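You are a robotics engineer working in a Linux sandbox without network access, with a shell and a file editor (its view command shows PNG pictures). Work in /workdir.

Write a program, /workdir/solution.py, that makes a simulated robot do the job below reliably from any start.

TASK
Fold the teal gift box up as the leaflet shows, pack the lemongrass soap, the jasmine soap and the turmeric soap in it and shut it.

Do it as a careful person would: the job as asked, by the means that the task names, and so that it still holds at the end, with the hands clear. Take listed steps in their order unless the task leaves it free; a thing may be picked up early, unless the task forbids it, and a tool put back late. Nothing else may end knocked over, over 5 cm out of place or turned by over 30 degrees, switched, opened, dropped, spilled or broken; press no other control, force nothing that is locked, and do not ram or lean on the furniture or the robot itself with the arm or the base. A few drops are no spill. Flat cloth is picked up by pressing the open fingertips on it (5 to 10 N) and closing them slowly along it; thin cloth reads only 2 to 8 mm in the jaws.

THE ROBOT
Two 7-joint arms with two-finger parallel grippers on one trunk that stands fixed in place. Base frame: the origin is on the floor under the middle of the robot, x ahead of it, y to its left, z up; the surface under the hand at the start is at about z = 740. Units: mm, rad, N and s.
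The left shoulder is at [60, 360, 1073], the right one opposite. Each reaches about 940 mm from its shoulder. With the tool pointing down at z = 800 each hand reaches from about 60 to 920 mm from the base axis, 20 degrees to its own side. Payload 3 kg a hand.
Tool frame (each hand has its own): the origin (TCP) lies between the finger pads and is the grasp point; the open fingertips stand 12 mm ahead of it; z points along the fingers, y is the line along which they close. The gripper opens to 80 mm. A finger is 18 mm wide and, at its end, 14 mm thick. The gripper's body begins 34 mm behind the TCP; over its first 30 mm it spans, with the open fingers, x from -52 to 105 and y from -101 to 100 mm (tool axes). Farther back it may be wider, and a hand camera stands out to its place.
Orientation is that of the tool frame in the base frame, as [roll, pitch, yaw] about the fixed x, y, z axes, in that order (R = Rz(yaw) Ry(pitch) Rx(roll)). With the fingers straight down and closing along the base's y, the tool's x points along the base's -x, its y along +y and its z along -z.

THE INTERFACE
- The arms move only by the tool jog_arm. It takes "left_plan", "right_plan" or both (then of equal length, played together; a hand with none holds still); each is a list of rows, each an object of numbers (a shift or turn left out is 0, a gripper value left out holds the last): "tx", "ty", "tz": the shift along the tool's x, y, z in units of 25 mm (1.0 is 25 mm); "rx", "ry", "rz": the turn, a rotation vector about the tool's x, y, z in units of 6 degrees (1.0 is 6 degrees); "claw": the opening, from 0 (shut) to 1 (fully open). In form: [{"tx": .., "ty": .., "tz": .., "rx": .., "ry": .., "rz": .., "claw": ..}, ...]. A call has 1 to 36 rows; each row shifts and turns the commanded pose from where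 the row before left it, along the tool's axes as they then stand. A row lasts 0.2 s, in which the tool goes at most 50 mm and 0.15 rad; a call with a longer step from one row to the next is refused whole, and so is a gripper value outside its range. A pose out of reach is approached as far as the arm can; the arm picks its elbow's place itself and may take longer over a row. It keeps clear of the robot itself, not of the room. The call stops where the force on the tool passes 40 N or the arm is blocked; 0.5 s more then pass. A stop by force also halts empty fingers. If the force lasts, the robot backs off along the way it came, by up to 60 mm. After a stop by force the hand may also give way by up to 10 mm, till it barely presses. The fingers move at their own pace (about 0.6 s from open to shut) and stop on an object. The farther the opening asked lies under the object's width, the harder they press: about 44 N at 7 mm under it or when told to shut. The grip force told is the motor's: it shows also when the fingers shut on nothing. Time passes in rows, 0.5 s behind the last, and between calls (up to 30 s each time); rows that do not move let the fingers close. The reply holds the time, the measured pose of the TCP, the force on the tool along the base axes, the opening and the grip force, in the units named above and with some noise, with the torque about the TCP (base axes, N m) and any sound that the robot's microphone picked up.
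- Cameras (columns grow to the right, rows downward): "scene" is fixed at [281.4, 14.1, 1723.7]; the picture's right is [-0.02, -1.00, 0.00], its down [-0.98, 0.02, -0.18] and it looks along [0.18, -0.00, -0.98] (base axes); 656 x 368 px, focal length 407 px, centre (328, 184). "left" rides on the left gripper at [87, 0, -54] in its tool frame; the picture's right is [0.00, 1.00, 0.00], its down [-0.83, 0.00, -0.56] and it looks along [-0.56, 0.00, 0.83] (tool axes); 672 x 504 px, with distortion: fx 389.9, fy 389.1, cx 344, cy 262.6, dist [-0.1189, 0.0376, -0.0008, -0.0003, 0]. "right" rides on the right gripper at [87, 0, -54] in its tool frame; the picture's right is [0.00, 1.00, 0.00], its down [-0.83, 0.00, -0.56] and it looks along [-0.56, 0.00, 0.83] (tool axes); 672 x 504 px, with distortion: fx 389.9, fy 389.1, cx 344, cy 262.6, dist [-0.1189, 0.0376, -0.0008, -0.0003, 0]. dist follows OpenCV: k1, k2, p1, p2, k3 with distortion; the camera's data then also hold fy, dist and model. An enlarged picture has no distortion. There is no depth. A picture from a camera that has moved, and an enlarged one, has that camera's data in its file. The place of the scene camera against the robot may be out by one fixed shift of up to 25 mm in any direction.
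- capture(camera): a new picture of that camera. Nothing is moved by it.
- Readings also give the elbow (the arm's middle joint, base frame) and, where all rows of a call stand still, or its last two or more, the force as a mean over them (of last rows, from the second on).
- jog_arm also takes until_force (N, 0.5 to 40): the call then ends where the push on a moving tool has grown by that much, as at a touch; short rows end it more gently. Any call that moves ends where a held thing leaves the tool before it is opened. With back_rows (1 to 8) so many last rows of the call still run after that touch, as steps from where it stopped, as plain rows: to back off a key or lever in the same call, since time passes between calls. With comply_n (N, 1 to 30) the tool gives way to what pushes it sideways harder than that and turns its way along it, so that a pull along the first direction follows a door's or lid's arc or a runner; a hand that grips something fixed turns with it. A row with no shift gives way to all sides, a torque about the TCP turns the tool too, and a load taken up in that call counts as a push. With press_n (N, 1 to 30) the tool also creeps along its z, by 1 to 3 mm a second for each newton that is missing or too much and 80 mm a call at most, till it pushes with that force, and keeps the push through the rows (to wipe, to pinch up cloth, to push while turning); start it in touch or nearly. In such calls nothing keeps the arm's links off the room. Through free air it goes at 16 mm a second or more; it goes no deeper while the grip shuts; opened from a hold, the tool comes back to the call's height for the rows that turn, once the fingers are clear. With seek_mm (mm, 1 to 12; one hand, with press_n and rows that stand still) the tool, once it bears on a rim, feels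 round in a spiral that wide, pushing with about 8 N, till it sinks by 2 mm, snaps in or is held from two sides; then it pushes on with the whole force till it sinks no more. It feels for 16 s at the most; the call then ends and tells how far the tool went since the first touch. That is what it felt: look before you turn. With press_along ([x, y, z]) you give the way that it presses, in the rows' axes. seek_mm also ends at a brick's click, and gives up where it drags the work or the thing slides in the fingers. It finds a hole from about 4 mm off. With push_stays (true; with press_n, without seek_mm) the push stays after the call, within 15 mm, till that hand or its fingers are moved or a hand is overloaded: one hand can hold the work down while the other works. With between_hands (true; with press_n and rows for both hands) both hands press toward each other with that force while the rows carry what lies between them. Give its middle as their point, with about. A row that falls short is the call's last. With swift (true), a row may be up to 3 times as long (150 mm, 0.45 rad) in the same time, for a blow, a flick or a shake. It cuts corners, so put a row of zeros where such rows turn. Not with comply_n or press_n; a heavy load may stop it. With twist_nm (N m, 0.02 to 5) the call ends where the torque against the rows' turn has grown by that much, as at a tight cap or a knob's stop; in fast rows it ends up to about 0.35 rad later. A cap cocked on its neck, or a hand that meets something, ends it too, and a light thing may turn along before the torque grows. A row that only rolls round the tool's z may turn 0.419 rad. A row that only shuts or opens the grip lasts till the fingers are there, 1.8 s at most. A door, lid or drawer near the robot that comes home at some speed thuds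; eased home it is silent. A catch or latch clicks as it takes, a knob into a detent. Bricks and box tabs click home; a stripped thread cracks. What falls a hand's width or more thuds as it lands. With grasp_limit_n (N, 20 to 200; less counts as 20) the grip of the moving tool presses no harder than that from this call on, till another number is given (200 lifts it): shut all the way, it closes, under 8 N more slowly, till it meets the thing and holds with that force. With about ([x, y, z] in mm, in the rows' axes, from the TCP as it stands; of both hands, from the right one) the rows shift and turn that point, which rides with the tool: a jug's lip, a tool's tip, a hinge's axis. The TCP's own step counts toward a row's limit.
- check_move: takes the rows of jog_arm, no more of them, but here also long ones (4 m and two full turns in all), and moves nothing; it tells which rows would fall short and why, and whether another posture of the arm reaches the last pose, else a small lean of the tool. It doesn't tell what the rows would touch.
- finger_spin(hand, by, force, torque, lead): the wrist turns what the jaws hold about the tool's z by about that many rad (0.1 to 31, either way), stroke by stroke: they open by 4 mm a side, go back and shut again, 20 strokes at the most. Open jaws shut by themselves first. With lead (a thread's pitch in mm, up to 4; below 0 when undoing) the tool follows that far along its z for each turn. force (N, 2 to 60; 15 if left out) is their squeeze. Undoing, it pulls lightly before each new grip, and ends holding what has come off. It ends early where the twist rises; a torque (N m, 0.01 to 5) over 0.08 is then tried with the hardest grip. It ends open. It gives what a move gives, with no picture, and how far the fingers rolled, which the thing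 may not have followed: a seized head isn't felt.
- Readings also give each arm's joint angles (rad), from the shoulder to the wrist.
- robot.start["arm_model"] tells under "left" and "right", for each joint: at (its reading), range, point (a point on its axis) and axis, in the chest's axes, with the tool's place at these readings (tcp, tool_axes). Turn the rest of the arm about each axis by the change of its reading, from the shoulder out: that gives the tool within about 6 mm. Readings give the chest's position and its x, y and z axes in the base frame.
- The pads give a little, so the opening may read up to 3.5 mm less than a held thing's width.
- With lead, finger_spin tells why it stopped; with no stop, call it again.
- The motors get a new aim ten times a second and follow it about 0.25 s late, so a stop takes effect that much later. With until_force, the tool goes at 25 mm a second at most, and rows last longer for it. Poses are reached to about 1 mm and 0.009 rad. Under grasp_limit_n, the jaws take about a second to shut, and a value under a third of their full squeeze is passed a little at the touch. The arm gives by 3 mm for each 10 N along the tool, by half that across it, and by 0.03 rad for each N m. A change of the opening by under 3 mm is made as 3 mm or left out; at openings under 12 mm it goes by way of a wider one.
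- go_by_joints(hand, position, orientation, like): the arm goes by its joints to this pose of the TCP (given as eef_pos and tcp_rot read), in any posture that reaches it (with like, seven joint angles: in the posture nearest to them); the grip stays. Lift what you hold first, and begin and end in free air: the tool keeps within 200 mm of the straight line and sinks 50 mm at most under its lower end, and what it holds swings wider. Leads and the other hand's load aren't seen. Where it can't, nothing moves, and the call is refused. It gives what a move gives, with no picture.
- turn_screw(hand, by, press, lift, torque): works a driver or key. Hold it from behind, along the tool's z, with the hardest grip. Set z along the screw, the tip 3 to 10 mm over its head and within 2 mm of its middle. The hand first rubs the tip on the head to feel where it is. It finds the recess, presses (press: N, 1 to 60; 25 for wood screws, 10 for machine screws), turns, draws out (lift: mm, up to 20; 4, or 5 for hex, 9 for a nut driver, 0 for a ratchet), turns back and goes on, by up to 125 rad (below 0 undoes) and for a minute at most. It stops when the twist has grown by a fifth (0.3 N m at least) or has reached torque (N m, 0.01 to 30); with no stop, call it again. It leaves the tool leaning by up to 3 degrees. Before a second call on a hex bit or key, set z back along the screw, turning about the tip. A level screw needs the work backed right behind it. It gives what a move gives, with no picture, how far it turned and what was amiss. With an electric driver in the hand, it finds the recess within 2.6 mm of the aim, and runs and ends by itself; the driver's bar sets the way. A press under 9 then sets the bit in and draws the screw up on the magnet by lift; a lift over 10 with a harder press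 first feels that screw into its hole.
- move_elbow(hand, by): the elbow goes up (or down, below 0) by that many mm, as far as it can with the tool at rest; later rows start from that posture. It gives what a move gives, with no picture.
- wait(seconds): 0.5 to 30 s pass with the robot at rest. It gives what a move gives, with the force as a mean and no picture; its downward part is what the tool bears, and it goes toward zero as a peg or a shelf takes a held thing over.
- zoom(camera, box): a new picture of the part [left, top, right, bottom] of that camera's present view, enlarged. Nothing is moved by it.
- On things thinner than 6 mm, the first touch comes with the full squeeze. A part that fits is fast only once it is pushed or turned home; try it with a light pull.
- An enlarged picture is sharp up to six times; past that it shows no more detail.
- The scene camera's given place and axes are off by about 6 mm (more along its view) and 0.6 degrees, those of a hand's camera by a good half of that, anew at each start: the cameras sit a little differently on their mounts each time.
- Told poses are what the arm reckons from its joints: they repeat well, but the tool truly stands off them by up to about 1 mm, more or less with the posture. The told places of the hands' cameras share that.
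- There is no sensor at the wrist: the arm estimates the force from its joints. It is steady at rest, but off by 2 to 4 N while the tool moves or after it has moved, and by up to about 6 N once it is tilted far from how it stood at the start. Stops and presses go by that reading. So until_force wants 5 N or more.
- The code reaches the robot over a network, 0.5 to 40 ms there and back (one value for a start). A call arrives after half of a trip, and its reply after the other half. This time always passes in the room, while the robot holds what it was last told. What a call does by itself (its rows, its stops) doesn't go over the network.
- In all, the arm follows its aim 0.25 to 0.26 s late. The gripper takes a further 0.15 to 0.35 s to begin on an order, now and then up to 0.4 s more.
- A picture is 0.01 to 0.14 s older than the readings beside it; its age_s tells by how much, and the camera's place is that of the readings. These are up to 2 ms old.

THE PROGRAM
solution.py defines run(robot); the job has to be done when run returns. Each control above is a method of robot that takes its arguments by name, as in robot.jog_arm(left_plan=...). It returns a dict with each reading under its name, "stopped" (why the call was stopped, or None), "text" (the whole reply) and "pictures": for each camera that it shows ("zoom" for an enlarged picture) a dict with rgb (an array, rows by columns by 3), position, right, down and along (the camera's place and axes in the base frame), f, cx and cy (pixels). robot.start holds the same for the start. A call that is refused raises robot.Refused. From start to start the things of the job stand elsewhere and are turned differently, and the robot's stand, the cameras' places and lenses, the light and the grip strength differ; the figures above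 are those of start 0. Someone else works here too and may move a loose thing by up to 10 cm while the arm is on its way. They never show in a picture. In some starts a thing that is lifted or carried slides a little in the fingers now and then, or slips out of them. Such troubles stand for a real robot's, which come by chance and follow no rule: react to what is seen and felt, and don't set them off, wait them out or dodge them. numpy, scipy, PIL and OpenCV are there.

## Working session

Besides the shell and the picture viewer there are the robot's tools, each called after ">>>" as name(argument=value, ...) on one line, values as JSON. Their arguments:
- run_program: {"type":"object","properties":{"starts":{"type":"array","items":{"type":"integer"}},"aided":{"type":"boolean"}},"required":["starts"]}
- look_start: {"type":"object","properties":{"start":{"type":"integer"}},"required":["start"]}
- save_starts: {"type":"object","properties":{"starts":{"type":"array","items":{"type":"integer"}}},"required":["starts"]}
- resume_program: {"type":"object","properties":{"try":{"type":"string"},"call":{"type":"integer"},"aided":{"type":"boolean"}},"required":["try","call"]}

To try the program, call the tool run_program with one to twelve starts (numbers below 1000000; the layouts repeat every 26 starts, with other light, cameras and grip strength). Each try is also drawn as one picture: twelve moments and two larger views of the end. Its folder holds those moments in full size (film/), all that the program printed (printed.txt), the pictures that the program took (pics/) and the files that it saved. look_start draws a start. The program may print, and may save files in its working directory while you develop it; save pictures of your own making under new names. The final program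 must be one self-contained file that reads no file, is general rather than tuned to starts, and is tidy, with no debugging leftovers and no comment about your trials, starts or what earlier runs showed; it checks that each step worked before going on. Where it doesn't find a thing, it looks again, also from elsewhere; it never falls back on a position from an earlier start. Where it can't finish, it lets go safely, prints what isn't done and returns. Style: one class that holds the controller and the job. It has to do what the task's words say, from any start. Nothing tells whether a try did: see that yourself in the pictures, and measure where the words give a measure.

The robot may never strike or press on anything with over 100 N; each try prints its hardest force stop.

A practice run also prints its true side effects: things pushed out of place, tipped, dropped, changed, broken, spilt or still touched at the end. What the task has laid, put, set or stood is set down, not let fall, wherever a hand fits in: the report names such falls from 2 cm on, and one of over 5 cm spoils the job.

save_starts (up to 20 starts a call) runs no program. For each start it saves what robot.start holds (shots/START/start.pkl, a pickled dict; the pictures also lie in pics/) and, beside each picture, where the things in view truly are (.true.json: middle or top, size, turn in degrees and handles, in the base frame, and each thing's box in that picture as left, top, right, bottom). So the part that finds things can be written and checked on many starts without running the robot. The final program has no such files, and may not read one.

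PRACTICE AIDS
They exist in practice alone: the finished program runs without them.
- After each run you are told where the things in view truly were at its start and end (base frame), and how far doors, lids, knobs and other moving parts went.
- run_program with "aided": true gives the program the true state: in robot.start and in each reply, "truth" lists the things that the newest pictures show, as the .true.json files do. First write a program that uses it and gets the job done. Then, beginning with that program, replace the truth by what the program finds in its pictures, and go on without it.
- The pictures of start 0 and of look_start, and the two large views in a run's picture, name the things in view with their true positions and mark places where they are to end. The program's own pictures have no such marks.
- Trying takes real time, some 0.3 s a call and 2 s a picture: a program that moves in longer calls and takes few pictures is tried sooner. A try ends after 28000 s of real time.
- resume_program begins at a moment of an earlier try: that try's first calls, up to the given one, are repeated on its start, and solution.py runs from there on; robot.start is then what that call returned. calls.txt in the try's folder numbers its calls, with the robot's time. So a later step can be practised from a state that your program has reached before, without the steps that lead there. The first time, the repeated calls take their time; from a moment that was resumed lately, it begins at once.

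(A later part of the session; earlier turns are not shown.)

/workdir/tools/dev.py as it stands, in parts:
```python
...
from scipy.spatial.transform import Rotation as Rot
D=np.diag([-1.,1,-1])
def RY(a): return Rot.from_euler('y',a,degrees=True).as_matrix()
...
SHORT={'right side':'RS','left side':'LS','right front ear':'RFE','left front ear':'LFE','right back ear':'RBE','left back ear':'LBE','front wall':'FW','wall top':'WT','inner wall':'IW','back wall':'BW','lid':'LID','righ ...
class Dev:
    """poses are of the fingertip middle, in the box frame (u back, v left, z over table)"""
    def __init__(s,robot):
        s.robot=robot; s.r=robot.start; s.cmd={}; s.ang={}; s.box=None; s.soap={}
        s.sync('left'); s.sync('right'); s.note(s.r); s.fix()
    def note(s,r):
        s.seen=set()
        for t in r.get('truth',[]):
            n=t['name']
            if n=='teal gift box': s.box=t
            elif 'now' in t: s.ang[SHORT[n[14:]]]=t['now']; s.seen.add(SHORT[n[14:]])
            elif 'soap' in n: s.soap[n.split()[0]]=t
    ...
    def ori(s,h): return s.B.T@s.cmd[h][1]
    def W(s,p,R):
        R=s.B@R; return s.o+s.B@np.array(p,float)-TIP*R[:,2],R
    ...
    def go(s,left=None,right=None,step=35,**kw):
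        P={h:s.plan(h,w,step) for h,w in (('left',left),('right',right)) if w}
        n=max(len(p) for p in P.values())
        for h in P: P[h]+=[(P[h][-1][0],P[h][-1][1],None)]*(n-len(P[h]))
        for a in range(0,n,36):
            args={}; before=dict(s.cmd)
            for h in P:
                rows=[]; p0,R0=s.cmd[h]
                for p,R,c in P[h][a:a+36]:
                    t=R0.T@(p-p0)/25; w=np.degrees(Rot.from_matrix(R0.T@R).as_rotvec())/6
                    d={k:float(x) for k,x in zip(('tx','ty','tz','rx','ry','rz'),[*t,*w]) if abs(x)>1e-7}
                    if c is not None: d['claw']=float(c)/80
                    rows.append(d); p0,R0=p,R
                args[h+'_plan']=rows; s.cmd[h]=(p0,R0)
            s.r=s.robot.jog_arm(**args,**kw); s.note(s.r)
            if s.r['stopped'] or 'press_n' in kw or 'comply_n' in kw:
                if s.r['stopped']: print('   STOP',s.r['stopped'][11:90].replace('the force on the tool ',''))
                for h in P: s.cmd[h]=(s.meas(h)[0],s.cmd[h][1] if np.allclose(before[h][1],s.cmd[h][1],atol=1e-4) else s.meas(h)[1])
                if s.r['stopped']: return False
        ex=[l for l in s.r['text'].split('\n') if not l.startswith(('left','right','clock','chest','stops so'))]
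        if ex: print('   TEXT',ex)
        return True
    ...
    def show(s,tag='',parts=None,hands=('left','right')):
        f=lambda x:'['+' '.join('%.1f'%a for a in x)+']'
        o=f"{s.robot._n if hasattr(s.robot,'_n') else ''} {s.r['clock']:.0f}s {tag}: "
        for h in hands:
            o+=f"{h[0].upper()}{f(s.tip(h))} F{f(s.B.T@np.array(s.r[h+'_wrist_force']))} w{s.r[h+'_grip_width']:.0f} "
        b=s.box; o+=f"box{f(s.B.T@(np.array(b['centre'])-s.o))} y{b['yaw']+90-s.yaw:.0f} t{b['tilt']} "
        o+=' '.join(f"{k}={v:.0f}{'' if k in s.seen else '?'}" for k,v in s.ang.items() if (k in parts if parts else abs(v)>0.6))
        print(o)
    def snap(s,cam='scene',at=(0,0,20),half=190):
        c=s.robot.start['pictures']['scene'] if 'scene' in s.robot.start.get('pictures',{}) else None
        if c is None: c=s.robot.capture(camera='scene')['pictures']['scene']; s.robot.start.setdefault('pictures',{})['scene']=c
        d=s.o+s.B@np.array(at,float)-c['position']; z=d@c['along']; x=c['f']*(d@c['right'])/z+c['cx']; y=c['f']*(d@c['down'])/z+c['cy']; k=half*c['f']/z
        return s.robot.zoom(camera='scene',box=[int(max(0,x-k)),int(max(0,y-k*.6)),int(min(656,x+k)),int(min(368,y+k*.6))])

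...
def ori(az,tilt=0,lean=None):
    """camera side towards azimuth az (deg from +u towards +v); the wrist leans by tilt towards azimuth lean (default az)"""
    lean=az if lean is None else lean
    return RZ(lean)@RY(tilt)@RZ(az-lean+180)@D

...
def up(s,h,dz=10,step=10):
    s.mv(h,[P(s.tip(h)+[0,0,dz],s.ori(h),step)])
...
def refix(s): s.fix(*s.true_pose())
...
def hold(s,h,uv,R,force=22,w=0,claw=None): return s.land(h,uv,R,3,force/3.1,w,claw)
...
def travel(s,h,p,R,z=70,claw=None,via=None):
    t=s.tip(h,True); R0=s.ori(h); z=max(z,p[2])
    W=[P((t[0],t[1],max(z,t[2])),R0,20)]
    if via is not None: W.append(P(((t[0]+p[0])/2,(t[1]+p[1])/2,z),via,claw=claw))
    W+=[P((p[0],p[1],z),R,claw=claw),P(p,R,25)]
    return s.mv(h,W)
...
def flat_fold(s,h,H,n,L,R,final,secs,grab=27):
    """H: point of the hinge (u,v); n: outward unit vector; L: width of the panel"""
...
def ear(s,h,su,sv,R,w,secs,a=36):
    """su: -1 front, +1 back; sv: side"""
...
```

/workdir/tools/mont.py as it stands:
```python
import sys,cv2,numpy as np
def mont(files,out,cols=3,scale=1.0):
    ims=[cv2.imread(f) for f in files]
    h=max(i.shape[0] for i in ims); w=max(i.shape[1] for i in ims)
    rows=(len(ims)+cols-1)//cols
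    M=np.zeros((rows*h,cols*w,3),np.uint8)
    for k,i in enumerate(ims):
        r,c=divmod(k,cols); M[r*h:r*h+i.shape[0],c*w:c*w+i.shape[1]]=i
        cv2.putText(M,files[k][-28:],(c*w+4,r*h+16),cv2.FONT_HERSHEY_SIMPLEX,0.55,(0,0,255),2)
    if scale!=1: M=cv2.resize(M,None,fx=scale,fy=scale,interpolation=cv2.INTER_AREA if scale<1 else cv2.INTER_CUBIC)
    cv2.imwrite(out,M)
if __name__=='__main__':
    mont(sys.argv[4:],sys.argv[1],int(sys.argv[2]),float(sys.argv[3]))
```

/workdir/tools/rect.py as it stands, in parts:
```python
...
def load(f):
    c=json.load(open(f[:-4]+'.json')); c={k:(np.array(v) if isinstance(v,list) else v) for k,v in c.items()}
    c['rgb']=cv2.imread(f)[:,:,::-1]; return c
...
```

>>> run_program(starts=[0], aided=true)

```text
start 0: the program ran to its end; ended at 105 s after 35 calls; force stops 1, the hardest at 82 N; side effects: none; picture: runs/017_start0/film.png
truly, at the start (base frame, mm): teal gift box middle [400.0, 65.0, 741.0], turned -80.0 degrees; lemongrass soap middle [513.0, 276.0, 752.0], turned 161.0 degrees; teal gift box inside top [401.0, 66.0, 743.0], turned -80.0 degrees; jasmine soap middle [374.0, 290.0, 752.0], turned -78.0 degrees; turmeric soap middle [471.0, -196.0, 752.0], turned 174.0 degrees; teal gift box right side middle [419.0, -49.0, 741.0], turned to 0.0 degrees (shut 90.0, open 0.0); teal gift box right front ear middle [338.0, -63.0, 741.0], turned to 0.0 degrees (shut 90.0, open 0.0); teal gift box right back ear middle [498.0, -36.0, 741.0], turned to 0.0 degrees (shut 90.0, open 0.0); teal gift box front wall middle [319.0, 52.0, 741.0], turned to -0.0 degrees (shut 90.0, open 0.0); teal gift box back wall middle [480.0, 79.0, 741.0], turned to -0.0 degrees (shut 90.0, open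 0.0); teal gift box wall top middle [297.0, 48.0, 741.0], turned to -0.0 degrees (shut 90.0, open 0.0); teal gift box left lid wing middle [540.0, 197.0, 741.0], turned to 0.0 degrees (shut 90.0, open 0.0); teal gift box inner wall middle [275.0, 44.0, 741.0], turned to 0.0 degrees (shut 90.0, open 0.0); teal gift box right lid wing middle [575.0, -13.0, 741.0], turned to 0.0 degrees (shut 90.0, open 0.0); teal gift box left back ear middle [460.0, 193.0, 741.0], turned to 0.0 degrees (shut 90.0, open 0.0); teal gift box lid middle [555.0, 91.0, 741.0], turned to -0.0 degrees (shut 90.0, open 0.0)
truly, at the end (base frame, mm): teal gift box middle [358.0, 147.0, 742.0], turned -95.0 degrees; lemongrass soap middle [512.0, 293.0, 752.0], turned 170.0 degrees; jasmine soap middle [376.0, 303.0, 752.0], turned -95.0 degrees; turmeric soap middle [471.0, -196.0, 752.0], turned 174.0 degrees; teal gift box right back ear middle [429.0, 36.0, 759.0], turned to 0.9 degrees (shut 90.0, open 0.0); teal gift box right side middle [349.0, 43.0, 760.0], turned to 67.3 degrees (shut 90.0, open 0.0); teal gift box back wall middle [439.0, 140.0, 742.0], turned to -0.0 degrees (shut 90.0, open 0.0); teal gift box right lid wing middle [508.0, 27.0, 742.0], turned to 0.0 degrees (shut 90.0, open 0.0); teal gift box left back ear middle [448.0, 255.0, 742.0], turned to 0.0 degrees (shut 90.0, open 0.0); teal gift box lid middle [515.0, 133.0, 742.0], turned to 0.1 degrees (shut 90.0, open 0.0); teal gift box left side middle [368.0, 262.0, 742.0], turned to 0.1 degrees (shut 90.0, open 0.0); teal gift box right front ear middle [267.0, 50.0, 759.0], turned to 0.0 degrees (shut 90.0, open 0.0); teal gift box left lid wing middle [526.0, 239.0, 742.0], turned to 0.0 degrees (shut 90.0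, open 0.0); teal gift box front wall middle [277.0, 154.0, 742.0], turned to 0.0 degrees (shut 90.0, open 0.0); teal gift box left front ear middle [286.0, 269.0, 742.0], turned to 0.0 degrees (shut 90.0, open 0.0); teal gift box lid flap middle [586.0, 127.0, 742.0], turned to 0.0 degrees (shut 90.0, open 0.0)
truly, parts that move: teal gift box right side turns from 90 (shut) to 0 (open) degrees: 0 at the start, 0 to 116.1 on the way, 67.3 at the end; teal gift box right front ear turns from 90 (shut) to 0 (open) degrees: 0 at the start, 0 to 0 on the way, 0 at the end; teal gift box right back ear turns from 90 (shut) to 0 (open) degrees: 0 at the start, 0 to 7 on the way, 0.9 at the end; teal gift box front wall turns from 90 (shut) to 0 (open) degrees: -0 at the start, -0 to -0 on the way, 0 at the end; teal gift box back wall turns from 90 (shut) to 0 (open) degrees: -0 at the start, -0.1 to -0 on the way, -0 at the end; teal gift box wall top turns from 90 (shut) to 0 (open) degrees: -0 at the start, -0 to -0 on the way, 0 at the end; teal gift box left lid wing turns from 90 (shut) to 0 (open) degrees: 0 at the start, 0 to 0 on the way, 0 at the end; teal gift box inner wall turns from 90 (shut) to 0 (open) degrees: 0 at the start, 0 to 0 on the way, 0 at the end
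[399.76198583  65.28718503 740.        ] 9.530475445539972
4 9s hold: L[24.8 41.8 4.5] F[-2.5 -0.1 22.8] w0 R[-20.3 -155.5 90.5] F[2.0 -1.8 0.2] w80 box[0.2 -0.3 1.0] y0 t0 
7 17s lift z0=0.1: R[-20.7 -140.8 23.1] F[0.5 -7.4 -0.5] w0 box[0.4 0.7 1.0] y-1 t0 RS=34
8 19s off: box[0.4 0.7 1.0] y-1 t0 RS=12
10 30s over 146: R[-19.7 -97.6 27.5] F[0.6 -4.5 4.0] w0 box[0.4 0.7 1.0] y-1 t0 RS=116
11 33s rest: box[0.4 0.7 1.0] y-1 t0 RS=67
   STOP row 6 (right hand): passed its limit at 82 N (the reading
16 47s hold: L[-20.6 153.7 69.6] F[-0.3 0.2 1.4] w0 R[25.4 -40.9 2.4] F[-1.6 -4.4 11.6] w0 box[-26.6 85.7 2.0] y-14 t0 RS=72 RBE=7
19 56s lift z0=2.7: L[-20.7 138.5 25.6] F[-0.4 -0.1 0.6] w0 box[-26.6 85.7 2.0] y-14 t0 RS=72 RBE=7
20 57s off: box[-26.6 85.7 2.0] y-14 t0 RS=72 RBE=7
22 69s over 146: L[-20.9 88.1 17.4] F[0.5 0.0 1.5] w0 box[-26.6 85.7 2.0] y-14 t0 RS=72 RBE=7
23 71s rest: box[-26.6 85.7 2.0] y-14 t0 RS=72 RBE=7
27 84s ear in: L[-31.5 93.0 15.4] F[0.2 -0.3 2.4] w30 box[-27.4 86.8 2.0] y-14 t0 RS=67 RBE=1
29 89s ear over: L[-31.4 87.1 15.6] F[0.2 -0.0 2.4] w22 box[-27.4 86.8 2.0] y-14 t0 RS=67 RBE=1
30 91s ear rest: box[-27.4 86.8 2.0] y-14 t0 RS=67 RBE=1
32 97s ear in: L[30.5 92.6 15.8] F[0.6 0.1 3.2] w30 box[-27.4 86.8 2.0] y-14 t0 RS=67 RBE=1
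34 102s ear over: L[30.6 87.2 15.9] F[0.6 0.2 2.2] w22 box[-27.4 86.8 2.0] y-14 t0 RS=67 RBE=1
35 104s ear rest: box[-27.4 86.8 2.0] y-14 t0 RS=67 RBE=1
```

```bash
cd /workdir; cut -c1-420 runs/017_start0/calls.txt | sed -n 10,20p; ls runs/017_start0 runs/017_start0/film
```

```text
10 33.0 s jog_arm
11 33.8 s jog_arm
12 35.5 s jog_arm
13 39.2 s jog_arm
14 41.1 s jog_arm
15 47.0 s jog_arm
16 48.6 s jog_arm
17 51.5 s jog_arm
18 55.5 s jog_arm
19 57.4 s jog_arm
20 63.1 s jog_arm
runs/017_start0:
calls.txt
film
film.png
pics
printed.txt
solution.py

runs/017_start0/film:
00_0s.png
01_9s.png
02_25s.png
03_30s.png
04_41s.png
05_47s.png
06_63s.png
07_69s.png
08_84s.png
09_89s.png
10_102s.png
11_105s.png
```

View /workdir/runs/017_start0/film.png

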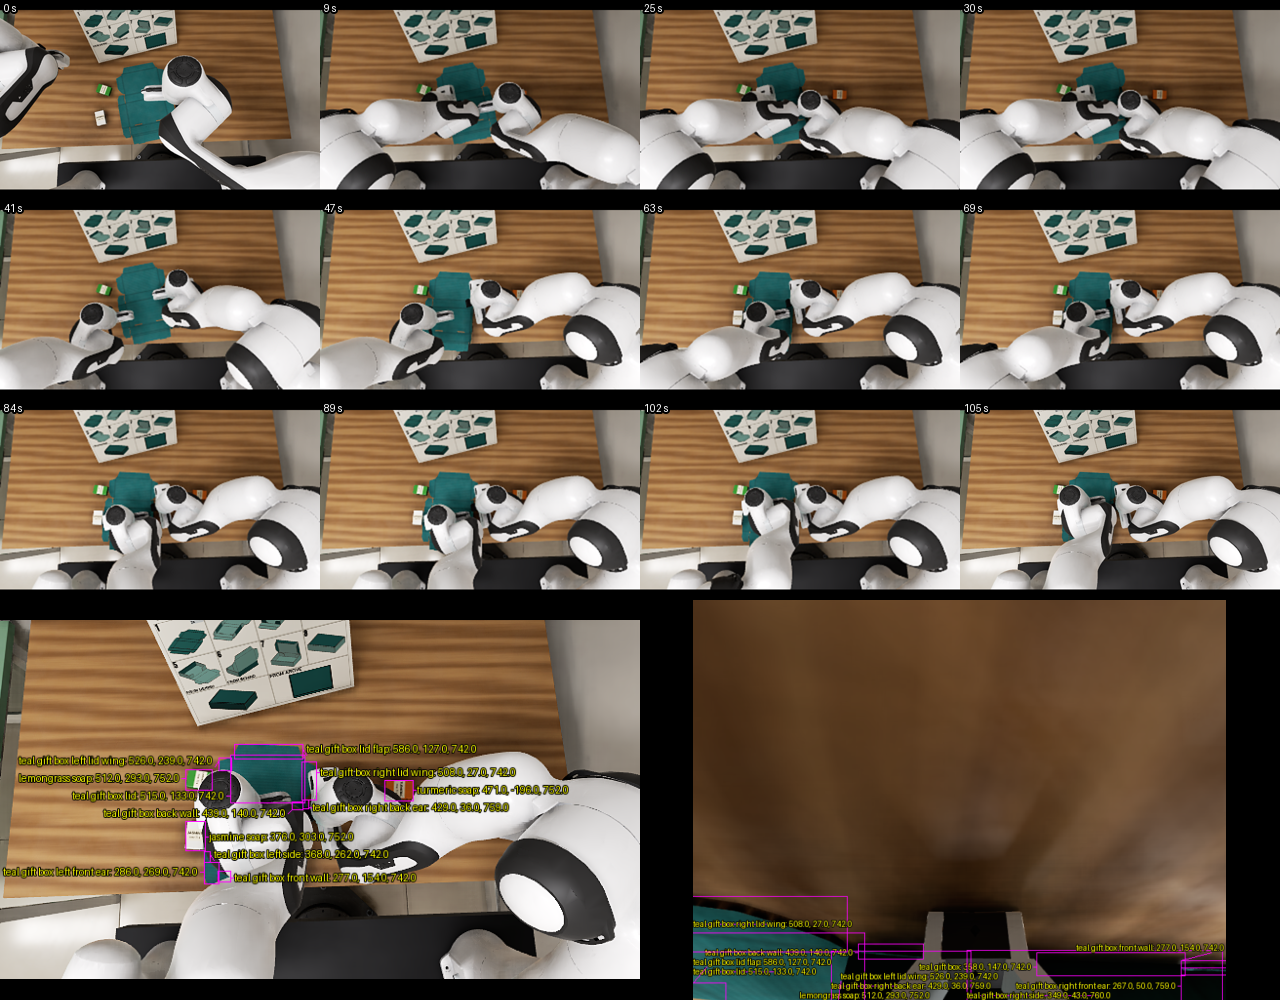

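```bash
cd /workdir; cat > solution.py <<'E'
import sys; sys.path.insert(0,'/workdir/tools')
from dev import *
def run(robot):
    d=Dev(robot); d.refix(); print(d.o,d.yaw); d.show('start'); print(d.r['right_joint angles'],d.r['right_elbow'],np.round(d.ori('right'),2).tolist())
    robot.capture(camera='right'); d.snap()
    d.travel('right',(25,-42,20),ori(-90,14)); print(d.r['text']); d.show('x'); d.snap(); robot.capture(camera='left')
E
```

```text
(no output)
```

>>> resume_program(try="017_start0", call=13, aided=true)

```text
start 0: the program ran to its end; ended at 43 s after 6 calls; force stops 0; side effects: none; picture: runs/018_start0/film.png
truly, at the start (base frame, mm): teal gift box middle [400.0, 65.0, 741.0], turned -80.0 degrees; lemongrass soap middle [513.0, 276.0, 752.0], turned 161.0 degrees; teal gift box inside top [401.0, 66.0, 743.0], turned -80.0 degrees; jasmine soap middle [374.0, 290.0, 752.0], turned -78.0 degrees; turmeric soap middle [471.0, -196.0, 752.0], turned 174.0 degrees; teal gift box right side middle [419.0, -49.0, 741.0], turned to 0.0 degrees (shut 90.0, open 0.0); teal gift box right front ear middle [338.0, -63.0, 741.0], turned to 0.0 degrees (shut 90.0, open 0.0); teal gift box right back ear middle [498.0, -36.0, 741.0], turned to 0.0 degrees (shut 90.0, open 0.0); teal gift box front wall middle [319.0, 52.0, 741.0], turned to -0.0 degrees (shut 90.0, open 0.0); teal gift box back wall middle [480.0, 79.0, 741.0], turned to -0.0 degrees (shut 90.0, open 0.0); teal gift box wall top middle [297.0, 48.0, 741.0], turned to -0.0 degrees (shut 90.0, open 0.0); teal gift box left lid wing middle [540.0, 197.0, 741.0], turned to 0.0 degrees (shut 90.0, open 0.0); teal gift box inner wall middle [275.0, 44.0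, 741.0], turned to 0.0 degrees (shut 90.0, open 0.0); teal gift box right lid wing middle [575.0, -13.0, 741.0], turned to 0.0 degrees (shut 90.0, open 0.0); teal gift box left back ear middle [460.0, 193.0, 741.0], turned to 0.0 degrees (shut 90.0, open 0.0); teal gift box lid middle [555.0, 91.0, 741.0], turned to -0.0 degrees (shut 90.0, open 0.0)
truly, at the end (base frame, mm): teal gift box middle [399.0, 66.0, 741.0], turned -81.0 degrees; lemongrass soap middle [513.0, 276.0, 752.0], turned 161.0 degrees; teal gift box inside top [401.0, 66.0, 743.0], turned -81.0 degrees; jasmine soap middle [374.0, 290.0, 752.0], turned -78.0 degrees; turmeric soap middle [471.0, -196.0, 752.0], turned 174.0 degrees; teal gift box right side middle [417.0, -37.0, 760.0], turned to 67.2 degrees (shut 90.0, open 0.0); teal gift box back wall middle [480.0, 79.0, 741.0], turned to -0.0 degrees (shut 90.0, open 0.0); teal gift box right back ear middle [496.0, -23.0, 759.0], turned to 0.0 degrees (shut 90.0, open 0.0); teal gift box left side middle [380.0, 180.0, 742.0], turned to 0.0 degrees (shut 90.0, open 0.0); teal gift box left front ear middle [299.0, 167.0, 742.0], turned to 0.0 degrees (shut 90.0, open 0.0); teal gift box front wall middle [319.0, 52.0, 742.0], turned to 0.0 degrees (shut 90.0, open 0.0); teal gift box left back ear middle [460.0, 193.0, 742.0], turned to 0.0 degrees (shut 90.0, open 0.0); teal gift box wall top middle [297.0, 49.0, 742.0], turned to -0.0 degrees (shut 90.0, open 0.0); teal gift box lid middle [554.0, 92.0, 742.0], turned to 0.0 degrees (shut 90.0, open 0.0); teal gift box right lid wing middle [575.0, -13.0, 742.0], turned to 0.0 degrees (shut 90.0, open 0.0); teal gift box inner wall middle [275.0, 45.0, 742.0], turned to -0.0 degrees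 (shut 90.0, open 0.0)
truly, parts that move: teal gift box right side turns from 90 (shut) to 0 (open) degrees: 0 at the start, 0 to 116.1 on the way, 67.2 at the end; teal gift box right front ear turns from 90 (shut) to 0 (open) degrees: 0 at the start, 0 to 0 on the way, 0 at the end; teal gift box right back ear turns from 90 (shut) to 0 (open) degrees: 0 at the start, 0 to 0 on the way, 0 at the end; teal gift box front wall turns from 90 (shut) to 0 (open) degrees: -0 at the start, -0 to -0 on the way, 0 at the end; teal gift box back wall turns from 90 (shut) to 0 (open) degrees: -0 at the start, -0 to -0 on the way, -0 at the end; teal gift box wall top turns from 90 (shut) to 0 (open) degrees: -0 at the start, -0 to -0 on the way, -0 at the end; teal gift box left lid wing turns from 90 (shut) to 0 (open) degrees: 0 at the start, 0 to 0 on the way, 0 at the end; teal gift box inner wall turns from 90 (shut) to 0 (open) degrees: 0 at the start, 0 to 0 on the way, -0 at the end
[399.34437245  65.85476443 740.        ] 9.475988665057915
1 39s start: L[-19.9 153.7 69.8] F[0.0 -0.3 1.4] w0 R[-19.4 -139.7 68.2] F[1.7 -0.3 -0.6] w0 box[-0.3 0.2 1.0] y-0 t0 RS=67
[0.621, 0.23, 0.065, 2.571, -0.042, 0.342, 0.559] [181.0, -267.1, 1362.0] [[-1.0, -0.0, -0.0], [-0.0, 1.0, 0.0], [0.0, 0.0, -1.0]]
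clock: 42.9
left_eef_pos: [354.2, 214.0, 822.2]
left_tcp_rot: [3.14, 0.0, -2.973]
left_wrist_force: [0.0, -0.3, 1.7]
left_ft_torque: [-0.01, 0.03, 0.02]
left_grip_width: 0.0
left_grasp_force: 33.6
left_joint angles: [0.864, 0.002, -0.403, 2.939, -0.002, 0.202, 0.632]
left_elbow: [133.9, 323.0, 1389.0]
right_eef_pos: [431.3, 26.3, 772.0]
right_tcp_rot: [-3.14, 0.246, -1.403]
right_wrist_force: [0.4, -0.5, 1.0]
right_ft_torque: [-0.05, 0.13, -0.05]
right_grip_width: 0.0
right_grasp_force: 34.0
right_joint angles: [0.225, 0.595, 0.478, 2.318, -0.236, 0.175, -0.892]
right_elbow: [283.0, -269.9, 1293.1]
right joints allow a turn about the tool's z of: [3.84, -3.316]
chest position: [-0.0, 0.0, 1073.0]
chest axes: [[1.0, 0.0, 0.0], [0.0, 1.0, 0.0], [0.0, 0.0, 1.0]]
5 43s x: L[-20.1 153.6 69.8] F[-0.0 -0.3 1.7] w0 R[25.0 -41.3 20.0] F[0.3 -0.6 1.0] w0 box[-0.3 0.2 1.0] y-0 t0 RS=67
```

```bash
cd /workdir; cat runs/017_start0/calls.txt | head -12; cat > solution.py <<'E'
import sys; sys.path.insert(0,'/workdir/tools')
from dev import *
def run(robot):
    d=Dev(robot); d.refix(); d.show('start'); print(d.r['text'])
    d.travel('right',(20,-130,90),ori(-90,14)); print(d.r['text']); d.show('x')
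E
```

```text
1 2.9 s jog_arm
2 4.9 s jog_arm
3 8.7 s jog_arm
4 10.2 s jog_arm
5 13.1 s jog_arm
6 17.1 s jog_arm
7 19.0 s jog_arm
8 24.8 s jog_arm
9 30.3 s wait
10 33.0 s jog_arm
11 33.8 s jog_arm
12 35.5 s jog_arm
```

>>> resume_program(try="017_start0", call=10, aided=true)

```text
start 0: the program ran to its end; ended at 34 s after 1 calls; force stops 0; side effects: gift box is still touched; picture: runs/019_start0/film.png
truly, at the start (base frame, mm): teal gift box middle [400.0, 65.0, 741.0], turned -80.0 degrees; lemongrass soap middle [513.0, 276.0, 752.0], turned 161.0 degrees; teal gift box inside top [401.0, 66.0, 743.0], turned -80.0 degrees; jasmine soap middle [374.0, 290.0, 752.0], turned -78.0 degrees; turmeric soap middle [471.0, -196.0, 752.0], turned 174.0 degrees; teal gift box right side middle [419.0, -49.0, 741.0], turned to 0.0 degrees (shut 90.0, open 0.0); teal gift box right front ear middle [338.0, -63.0, 741.0], turned to 0.0 degrees (shut 90.0, open 0.0); teal gift box right back ear middle [498.0, -36.0, 741.0], turned to 0.0 degrees (shut 90.0, open 0.0); teal gift box front wall middle [319.0, 52.0, 741.0], turned to -0.0 degrees (shut 90.0, open 0.0); teal gift box back wall middle [480.0, 79.0, 741.0], turned to -0.0 degrees (shut 90.0, open 0.0); teal gift box wall top middle [297.0, 48.0, 741.0], turned to -0.0 degrees (shut 90.0, open 0.0); teal gift box left lid wing middle [540.0, 197.0, 741.0], turned to 0.0 degrees (shut 90.0, open 0.0); teal gift box inner wall middle [275.0, 44.0, 741.0], turned to 0.0 degrees (shut 90.0, open 0.0); teal gift box right lid wing middle [575.0, -13.0, 741.0], turned to 0.0 degrees (shut 90.0, open 0.0); teal gift box left back ear middle [460.0, 193.0, 741.0], turned to 0.0 degrees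 (shut 90.0, open 0.0); teal gift box lid middle [555.0, 91.0, 741.0], turned to -0.0 degrees (shut 90.0, open 0.0)
truly, at the end (base frame, mm): teal gift box middle [400.0, 66.0, 741.0], turned -81.0 degrees; lemongrass soap middle [513.0, 276.0, 752.0], turned 161.0 degrees; teal gift box inside top [402.0, 66.0, 743.0], turned -81.0 degrees; turmeric soap middle [471.0, -196.0, 752.0], turned 174.0 degrees; teal gift box back wall middle [480.0, 79.0, 741.0], turned to 0.0 degrees (shut 90.0, open 0.0); teal gift box right side middle [417.0, -37.0, 760.0], turned to 67.2 degrees (shut 90.0, open 0.0); teal gift box left side middle [381.0, 181.0, 741.0], turned to 0.0 degrees (shut 90.0, open 0.0); teal gift box left back ear middle [460.0, 194.0, 742.0], turned to 0.0 degrees (shut 90.0, open 0.0); teal gift box right front ear middle [336.0, -50.0, 759.0], turned to 0.0 degrees (shut 90.0, open 0.0); teal gift box front wall middle [320.0, 53.0, 742.0], turned to -0.0 degrees (shut 90.0, open 0.0); teal gift box right back ear middle [496.0, -23.0, 759.0], turned to 0.0 degrees (shut 90.0, open 0.0); teal gift box wall top middle [297.0, 49.0, 742.0], turned to -0.0 degrees (shut 90.0, open 0.0); teal gift box lid middle [555.0, 92.0, 742.0], turned to -0.0 degrees (shut 90.0, open 0.0); teal gift box left lid wing middle [540.0, 197.0, 741.0], turned to 0.0 degrees (shut 90.0, open 0.0); teal gift box inner wall middle [275.0, 45.0, 742.0], turned to -0.0 degrees (shut 90.0, open 0.0); teal gift box right lid wing middle [575.0, -13.0, 742.0], turned to -0.0 degrees (shut 90.0, open 0.0)
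truly, parts that move: teal gift box right side turns from 90 (shut) to 0 (open) degrees: 0 at the start, 0 to 116.1 on the way, 67.2 at the end; teal gift box right front ear turns from 90 (shut) to 0 (open) degrees: 0 at the start, 0 to 0 on the way, 0 at the end; teal gift box right back ear turns from 90 (shut) to 0 (open) degrees: 0 at the start, 0 to 0 on the way, 0 at the end; teal gift box front wall turns from 90 (shut) to 0 (open) degrees: -0 at the start, -0 to -0 on the way, -0 at the end; teal gift box back wall turns from 90 (shut) to 0 (open) degrees: -0 at the start, -0 to -0 on the way, 0 at the end; teal gift box wall top turns from 90 (shut) to 0 (open) degrees: -0 at the start, -0 to -0 on the way, -0 at the end; teal gift box left lid wing turns from 90 (shut) to 0 (open) degrees: 0 at the start, 0 to 0 on the way, 0 at the end; teal gift box inner wall turns from 90 (shut) to 0 (open) degrees: 0 at the start, 0 to 0 on the way, -0 at the end
1 33s start: L[25.0 41.6 4.7] F[-1.1 1.2 21.5] w0 R[-20.1 -140.1 68.3] F[1.5 -0.1 -1.0] w0 box[-0.0 -0.2 1.0] y-1 t0 RS=67
clock: 33.0
left_eef_pos: [417.2, 114.3, 756.7]
left_tcp_rot: [3.14, 0.244, 1.742]
left_wrist_force: [-1.3, 1.0, 21.5]
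left_ft_torque: [-0.03, 0.01, -0.03]
left_grip_width: 0.0
left_grasp_force: 34.2
left_joint angles: [0.276, 0.469, 0.421, 2.538, 1.061, -0.021, -1.826]
left_elbow: [252.9, 270.0, 1321.0]
right_eef_pos: [403.3, -75.3, 820.7]
right_tcp_rot: [3.141, 0.0, -2.976]
right_wrist_force: [1.5, 0.1, -1.0]
right_ft_torque: [0.08, 0.28, -0.27]
right_grip_width: 0.0
right_grasp_force: 34.1
right_joint angles: [0.621, 0.23, 0.065, 2.571, -0.042, 0.342, 0.557]
right_elbow: [181.0, -267.1, 1362.0]
right joints allow a turn about the tool's z of: [1.92, 0.0]
chest position: [-0.2, 0.0, 1073.0]
chest axes: [[1.0, 0.0, 0.0003], [0.0, 1.0, 0.0], [-0.0003, 0.0, 1.0]]
clock: 33.8
left_eef_pos: [417.2, 114.3, 756.7]
left_tcp_rot: [3.14, 0.244, 1.74]
left_wrist_force: [-2.3, 1.0, 23.2]
left_ft_torque: [-0.02, 0.01, -0.04]
left_grip_width: 0.0
left_grasp_force: 33.7
left_joint angles: [0.276, 0.469, 0.421, 2.538, 1.061, -0.021, -1.826]
left_elbow: [252.9, 270.0, 1321.0]
right_eef_pos: [402.9, -75.0, 821.7]
right_tcp_rot: [3.141, -0.002, -2.976]
right_wrist_force: [1.2, 0.2, -0.9]
right_ft_torque: [-0.04, 0.42, -0.2]
right_grip_width: 0.0
right_grasp_force: 34.1
right_joint angles: [0.621, 0.227, 0.065, 2.571, -0.042, 0.346, 0.557]
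right_elbow: [180.1, -267.9, 1362.1]
right hand out of reach, approached as far as the arm can: row 1 (row 1: the arm would meet the other arm; short by 9.0 mm and 0.0 rad)
right joints allow a turn about the tool's z of: [1.92, 0.0]
chest position: [-0.2, 0.0, 1073.0]
chest axes: [[1.0, 0.0, 0.0003], [0.0, 1.0, 0.0], [-0.0003, 0.0, 1.0]]
2 34s x: L[25.0 41.6 4.7] F[-2.1 1.4 23.2] w0 R[-20.5 -139.7 69.3] F[1.2 -0.0 -0.9] w0 box[-0.0 -0.2 1.0] y-1 t0 RS=67
```

```bash
cd /workdir; cat > tools/fk.py <<'E'
import pickle,numpy as np
from scipy.spatial.transform import Rotation as Rot
M=pickle.load(open('/workdir/shots/0/start.pkl','rb'))['arm_model']
def fk(h,q):
    m=M[h]; J=m['joints']; R=np.eye(3); t=np.zeros(3); out=[]
    for j,a in zip(J,q):
        p=np.array(j['point'],float); ax=np.array(j['axis'],float)
        out.append((R@p+t+[0,0,1073],R@ax))
        S=Rot.from_rotvec(ax/np.linalg.norm(ax)*(a-j['at'])).as_matrix()
        t=t+R@(p-S@p); R=R@S
    return out,R@np.array(m['tcp'])+t+[0,0,1073],R@np.array(m['tool_axes']).T
if __name__=='__main__':
    print(M['right'])
    for h,q in (('left',[0.276, 0.469, 0.421, 2.538, 1.061, -0.021, -1.826]),('right',[0.621, 0.23, 0.065, 2.571, -0.042, 0.342, 0.557])):
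        o,p,R=fk(h,q); print(h,p.round(),[(a.round().tolist(),b.round(2).tolist()) for a,b in o])
E
python3 tools/fk.py; python3 tools/mont.py v/m.png 2 1.2 runs/017_start0/film/03_30s.png runs/019_start0/film/00*.png
```

```text
{'at': [0.62867, -0.2248, 0.09844, 2.36038, 0.02601, 1.00479, 0.71017], 'range': [[-2.86234, 2.86234], [-1.72788, 1.72788], [-2.86234, 2.86234], [0.10472, 3.03687], [-2.86234, 2.86234], [-0.57596, 3.12414], [-3.64774, 2.07694]], 'point': [[60.0, -360.0, 0.0], [60.0, -360.0, 0.0], [3.0, -401.4, 308.1], [63.0, -347.8, 326.4], [340.8, -105.9, 190.1], [340.8, -105.9, 190.1], [407.5, -48.4, 83.2]], 'axis': [[0.0, 0.0, 1.0], [-0.5881, 0.8088, 0.0], [-0.1803, -0.1311, 0.9748], [-0.6627, 0.7486, -0.0219], [0.6398, 0.5507, -0.536], [-0.6524, 0.7579, 0.0], [0.0002, 0.0001, -1.0]], 'slides': [False, False, False, False, False, False, False], 'tcp': [407.5, -48.4, -16.8], 'tool_axes': [[-1.0, -0.0005, -0.0002], [-0.0005, 1.0, 0.0001], [0.0002, 0.0001, -1.0]]}Traceback (most recent call last):
  File "/workdir/tools/fk.py", line 15, in <module>
    o,p,R=fk(h,q); print(h,p.round(),[(a.round().tolist(),b.round(2).tolist()) for a,b in o])
          ~~^^^^^
  File "/workdir/tools/fk.py", line 5, in fk
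    m=M[h]; J=m['joints']; R=np.eye(3); t=np.zeros(3); out=[]
              ~^^^^^^^^^^
KeyError: 'joints'
```

View /workdir/v/m.png

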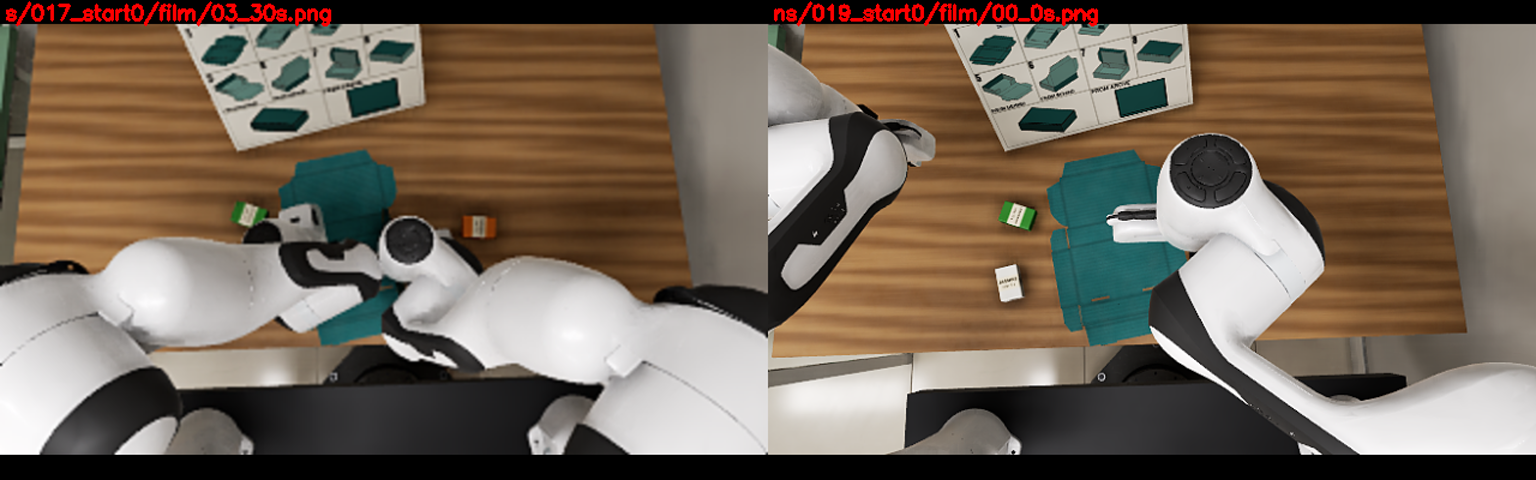

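```bash
cd /workdir; cat > tools/fk.py <<'E'
import pickle,numpy as np
from scipy.spatial.transform import Rotation as Rot
M=pickle.load(open('/workdir/shots/0/start.pkl','rb'))['arm_model']
def fk(h,q):
    m=M[h]; R=np.eye(3); t=np.zeros(3); out=[]
    for p,ax,at,a in zip(np.array(m['point']),np.array(m['axis']),m['at'],q):
        out.append((R@p+t+[0,0,1073],R@ax))
        S=Rot.from_rotvec(ax/np.linalg.norm(ax)*(a-at)).as_matrix()
        t=t+R@(p-S@p); R=R@S
    return out,R@np.array(m['tcp'])+t+[0,0,1073],R@np.array(m['tool_axes']).T
def swivel(h,q):
    o,_,_=fk(h,q); S,E,W=o[0][0],o[3][0],o[4][0]; a=(W-S)/np.linalg.norm(W-S); e=E-S-a*((E-S)@a); up=np.array([0,0,1.])-a*a[2]; up/=np.linalg.norm(up)
    out=np.cross(a,up)*(1 if h=='right' else -1); return np.degrees(np.arctan2(e@out,e@up))
def ik(h,p,R,sw,q0):
    from scipy.optimize import least_squares
    def f(q):
        _,a,S=fk(h,q); return np.r_[a-p,200*Rot.from_matrix(S@R.T).as_rotvec(),swivel(h,q)-sw]
    lo,hi=np.array(M[h]['range']).T
    r=least_squares(f,np.clip(q0,lo+.01,hi-.01),bounds=(lo,hi)); return r.x,r.cost
if __name__=='__main__':
    for h,q in (('left',[0.276, 0.469, 0.421, 2.538, 1.061, -0.021, -1.826]),('right',[0.621, 0.23, 0.065, 2.571, -0.042, 0.342, 0.557])):
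        o,p,R=fk(h,q); print(h,p.round(),swivel(h,q),[a.round().tolist() for a,b in o[3:]])
    print(M['left']['range'])
    for x in (400,500):
      for h,y in (('right',-50),('left',50)):
        q=np.array(M[h]['at'])
        for sw in (0,20,40,60):
            q,c=ik(h,np.array([x,y,760.]),np.diag([-1.,1,-1]),sw,q); o,_,_=fk(h,q); print(h,x,sw,q.round(2),round(c,3),o[3][0].round(),o[4][0].round())
E
python3 tools/fk.py
python3 - <<'E'
import json,glob,numpy as np
P=json.load(open('/workdir/tools/poses.json'))
for s in range(26):
    T={}
    for f in glob.glob(f'/workdir/shots/{s}/pics/*.true.json'):
        d=json.load(open(f))
        for t in (d if isinstance(d,list) else d['things']): T[t['name']]=t
    print(s,np.round(P[s]).astype(int).tolist(),[(n.split()[0][:4],[int(x) for x in t['centre'][:2]],int(t['yaw'])) for n,t in T.items() if 'gift' not in n and 'centre' in t])
E
```

```text
left [417. 114. 757.] 11.152486871959313 [[253.0, 270.0, 1321.0], [328.0, 128.0, 963.0], [328.0, 128.0, 963.0], [413.0, 138.0, 854.0]]
right [403. -75. 821.] 0.8520926923775446 [[181.0, -267.0, 1362.0], [337.0, -133.0, 1028.0], [337.0, -133.0, 1028.0], [403.0, -75.0, 921.0]]
[[-2.86234, 2.86234], [-1.72788, 1.72788], [-2.86234, 2.86234], [0.10472, 3.03687], [-2.86234, 2.86234], [-0.57596, 3.12414], [-3.64774, 2.07694]]
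right 400 0 [0.74 0.44 0.   2.49 0.   0.22 0.74] 0.0 [ 214. -219. 1324.] [ 335. -109.  967.]
right 400 20 [-0.05  0.59  0.64  2.41 -0.97  0.41  1.43] 0.0 [ 292. -323. 1300.] [ 387. -137.  967.]
right 400 40 [-0.41  0.85  0.98  2.37 -1.31  0.7   1.61] 0.0 [ 333. -404. 1247.] [ 403. -138.  967.]
right 400 60 [-0.6   1.15  1.17  2.35 -1.53  1.    1.65] 0.0 [ 352. -468. 1173.] [ 407. -138.  967.]
left 400 0 [ 0.74  0.44  0.    2.49 -0.    0.22  0.74] 0.0 [ 214.  219. 1324.] [335. 109. 967.]
left 400 20 [-0.05  0.59  0.64  2.41 -0.97  0.41  1.43] 0.0 [ 292.  323. 1300.] [387. 137. 967.]
left 400 40 [-0.41  0.85  0.98  2.37 -1.31  0.7   1.61] 0.0 [ 333.  404. 1247.] [403. 138. 967.]
left 400 60 [-0.6   1.15  1.17  2.35 -1.53  1.    1.65] 0.0 [ 352.  468. 1173.] [407. 138. 967.]
right 500 0 [0.61 0.56 0.   2.22 0.   0.36 0.61] 0.0 [ 254. -223. 1297.] [ 428. -101.  967.]
right 500 20 [-0.02  0.68  0.56  2.17 -0.77  0.5   1.14] 0.0 [ 313. -321. 1276.] [ 463. -130.  967.]
right 500 40 [-0.36  0.91  0.91  2.12 -1.17  0.75  1.35] 0.0 [ 346. -398. 1226.] [ 481. -136.  967.]
right 500 60 [-0.55  1.2   1.14  2.1  -1.43  1.02  1.43] 0.0 [ 361. -457. 1157.] [ 488. -137.  967.]
left 500 0 [ 0.61  0.56  0.    2.22 -0.    0.36  0.61] 0.0 [ 254.  223. 1297.] [428. 101. 967.]
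left 500 20 [-0.02  0.68  0.56  2.17 -0.77  0.5   1.14] 0.0 [ 313.  321. 1276.] [463. 130. 967.]
left 500 40 [-0.36  0.91  0.91  2.12 -1.17  0.75  1.36] 0.0 [ 346.  398. 1226.] [481. 136. 967.]
left 500 60 [-0.55  1.2   1.14  2.1  -1.43  1.02  1.43] 0.0 [ 361.  456. 1157.] [488. 137. 967.]
0 [400, 65, 10] [('lemo', [513, 276], 161), ('jasm', [374, 290], -78), ('turm', [471, -196], 174)]
1 [489, -67, 12] [('lemo', [382, 108], -171), ('jasm', [631, 248], 22), ('turm', [620, -338], 160)]
2 [455, -158, -3] [('lemo', [378, 214], -130), ('jasm', [608, 71], -171), ('turm', [564, -378], 135)]
3 [385, -37, -16] [('lemo', [389, 320], -123), ('jasm', [547, 276], 37), ('turm', [344, -287], 143), ('leaf', [799, 70], -90)]
4 [491, -46, 49] [('lemo', [496, 284], -172), ('jasm', [633, 313], -93), ('turm', [558, -288], 55), ('leaf', [894, -121], -89)]
5 [438, -41, -167] [('lemo', [280, 259], -59), ('jasm', [514, 263], -29), ('turm', [488, -206], 71), ('leaf', [777, 6], -99)]
6 [446, 114, -47] [('lemo', [296, 347], -95), ('jasm', [401, 323], 118), ('turm', [407, -227], 160)]
7 [489, -127, 124] [('lemo', [544, 174], -31), ('turm', [449, -439], -73)]
8 [553, -82, -147] [('lemo', [549, 249], 154), ('jasm', [368, 118], 83), ('turm', [680, -288], 15)]
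9 [592, 47, 24] [('lemo', [552, 245], 109), ('jasm', [662, 285], -22), ('turm', [599, -249], 34)]
10 [419, -248, 100] [('jasm', [622, 115], 132), ('turm', [404, -482], 111)]
11 [360, -174, -13] [('lemo', [522, 87], -58), ('jasm', [415, 214], 18), ('turm', [339, -400], -8)]
12 [514, -57, 14] [('lemo', [485, 247], -11), ('jasm', [645, 323], -120), ('turm', [412, -336], -154)]
13 [440, 145, 14] [('lemo', [572, 351], -97), ('jasm', [362, 428], 30), ('turm', [551, -146], -90), ('leaf', [802, 16], -92)]
14 [411, 28, 9] [('lemo', [305, 237], -168), ('jasm', [425, 207], -81), ('turm', [452, -254], -45), ('leaf', [765, 110], -77)]
15 [379, 36, 37] [('lemo', [419, 272], 20), ('jasm', [568, 270], 80), ('turm', [445, -225], 85), ('leaf', [759, 90], -87)]
16 [435, -24, 31] [('lemo', [508, 238], -82), ('jasm', [671, 235], -135), ('turm', [566, -230], -28), ('leaf', [891, -106], -91)]
17 [421, -2, 12] [('lemo', [464, 238], -31), ('jasm', [617, 192], -131), ('turm', [590, -236], 65)]
18 [414, -62, -20] [('lemo', [593, 157], 75), ('jasm', [471, 240], -139), ('turm', [476, -271], 177), ('leaf', [814, -15], -91)]
19 [417, -84, -24] [('lemo', [365, 200], 61), ('jasm', [579, 105], -97), ('turm', [347, -315], -15), ('leaf', [804, -170], -92)]
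20 [411, -29, -20] [('lemo', [629, 75], 4), ('jasm', [507, 219], -115), ('turm', [613, -371], -60), ('leaf', [835, -151], -91)]
21 [518, -179, -16] [('lemo', [706, 102], -33), ('jasm', [465, 70], -96), ('turm', [452, -456], -145)]
22 [331, -62, 1] [('lemo', [368, 156], 172), ('jasm', [498, 189], -88), ('turm', [258, -241], 23), ('leaf', [786, 66], -90)]
23 [390, -9, -9] [('lemo', [386, 365], -115), ('jasm', [497, 265], 127), ('turm', [468, -222], -10), ('leaf', [737, -106], -100)]
24 [502, -13, 177] [('lemo', [520, 193], -78), ('jasm', [378, 224], -88), ('turm', [679, -290], 27), ('leaf', [872, -81], -89)]
25 [573, -23, -9] [('lemo', [693, 177], 128), ('jasm', [658, 277], 98), ('turm', [687, -366], 80)]
```

```bash
cd /workdir; python3 - <<'E'
s=open('tools/dev.py').read()
s=s.replace("""            if s.r['stopped'] or 'press_n' in kw or 'comply_n' in kw:
""","""            short=[l for l in s.r['text'].split('\\n') if 'out of reach' in l]
            if short: print('   SHORT',short); s.show('short'); raise SystemExit('short')
            if s.r['stopped'] and s.strict: print('   STOP',s.r['stopped']); s.show('stop'); raise SystemExit('stop')
            if s.r['stopped'] or 'press_n' in kw or 'comply_n' in kw:
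""")
s=s.replace("    def __init__(s,robot):","    strict=True\n    def __init__(s,robot):")
s=s.replace("""w{s.r[h+'_grip_width']:.0f} \"""","""w{s.r[h+'_grip_width']:.0f} s{FK.swivel(h,s.r[h+'_joint angles']):.0f} \"""")
s=s.replace("D=np.diag","import fk as FK\nD=np.diag",1)
s+='''
def posture(s,h,p,R,sw=45):
    p,R=s.W(p,R); q,c=FK.ik(h,p,R,sw,np.array([-.4,.9,1,2.3,-1.3,.7,s.r[h+'_joint angles'][6]])); print('   ik',q.round(2),round(c,2))
    s.r=s.robot.go_by_joints(hand=h,position=p.tolist(),orientation=Rot.from_matrix(R).as_euler('xyz').tolist(),like=q.tolist()); s.note(s.r); s.cmd[h]=(p,R)
Dev.posture=posture
'''
open('tools/dev.py','w').write(s)
E
cat > solution.py <<'E'
import sys; sys.path.insert(0,'/workdir/tools')
from dev import *
def run(robot):
    d=Dev(robot); d.refix(); print(d.o,d.yaw)
    A=ori(180)
    d.posture('right',(-20,-155,150),A); d.posture('left',(20,150,150),ori(90,14)); d.show('post')
    d.travel('left',(25,42,20),ori(90,14),claw=0); d.hold('left',(25,42),ori(90,14)); d.show('hold')
    d.flat_fold('right',(-20,-96.5),(0,-1),39,A,146,5)
    d.travel('right',(20,-130,90),ori(-90,14)); d.up('left',10,3); d.travel('left',(-20,155,70),A)
    d.refix(); d.travel('right',(25,-42,20),ori(-90,14)); d.hold('right',(25,-42),ori(-90,14)); d.show('hold')
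    d.flat_fold('left',(-20,96.5),(0,1),39,A,146,5)
    d.up('right',10,3); d.hold('right',(0,-62),ori(-90,13),15)
    d.ear('left',-1,1,A,22,3)
    d.ear('left',1,1,A,22,3)
    d.snap()
E
```

```text
(no output)
```

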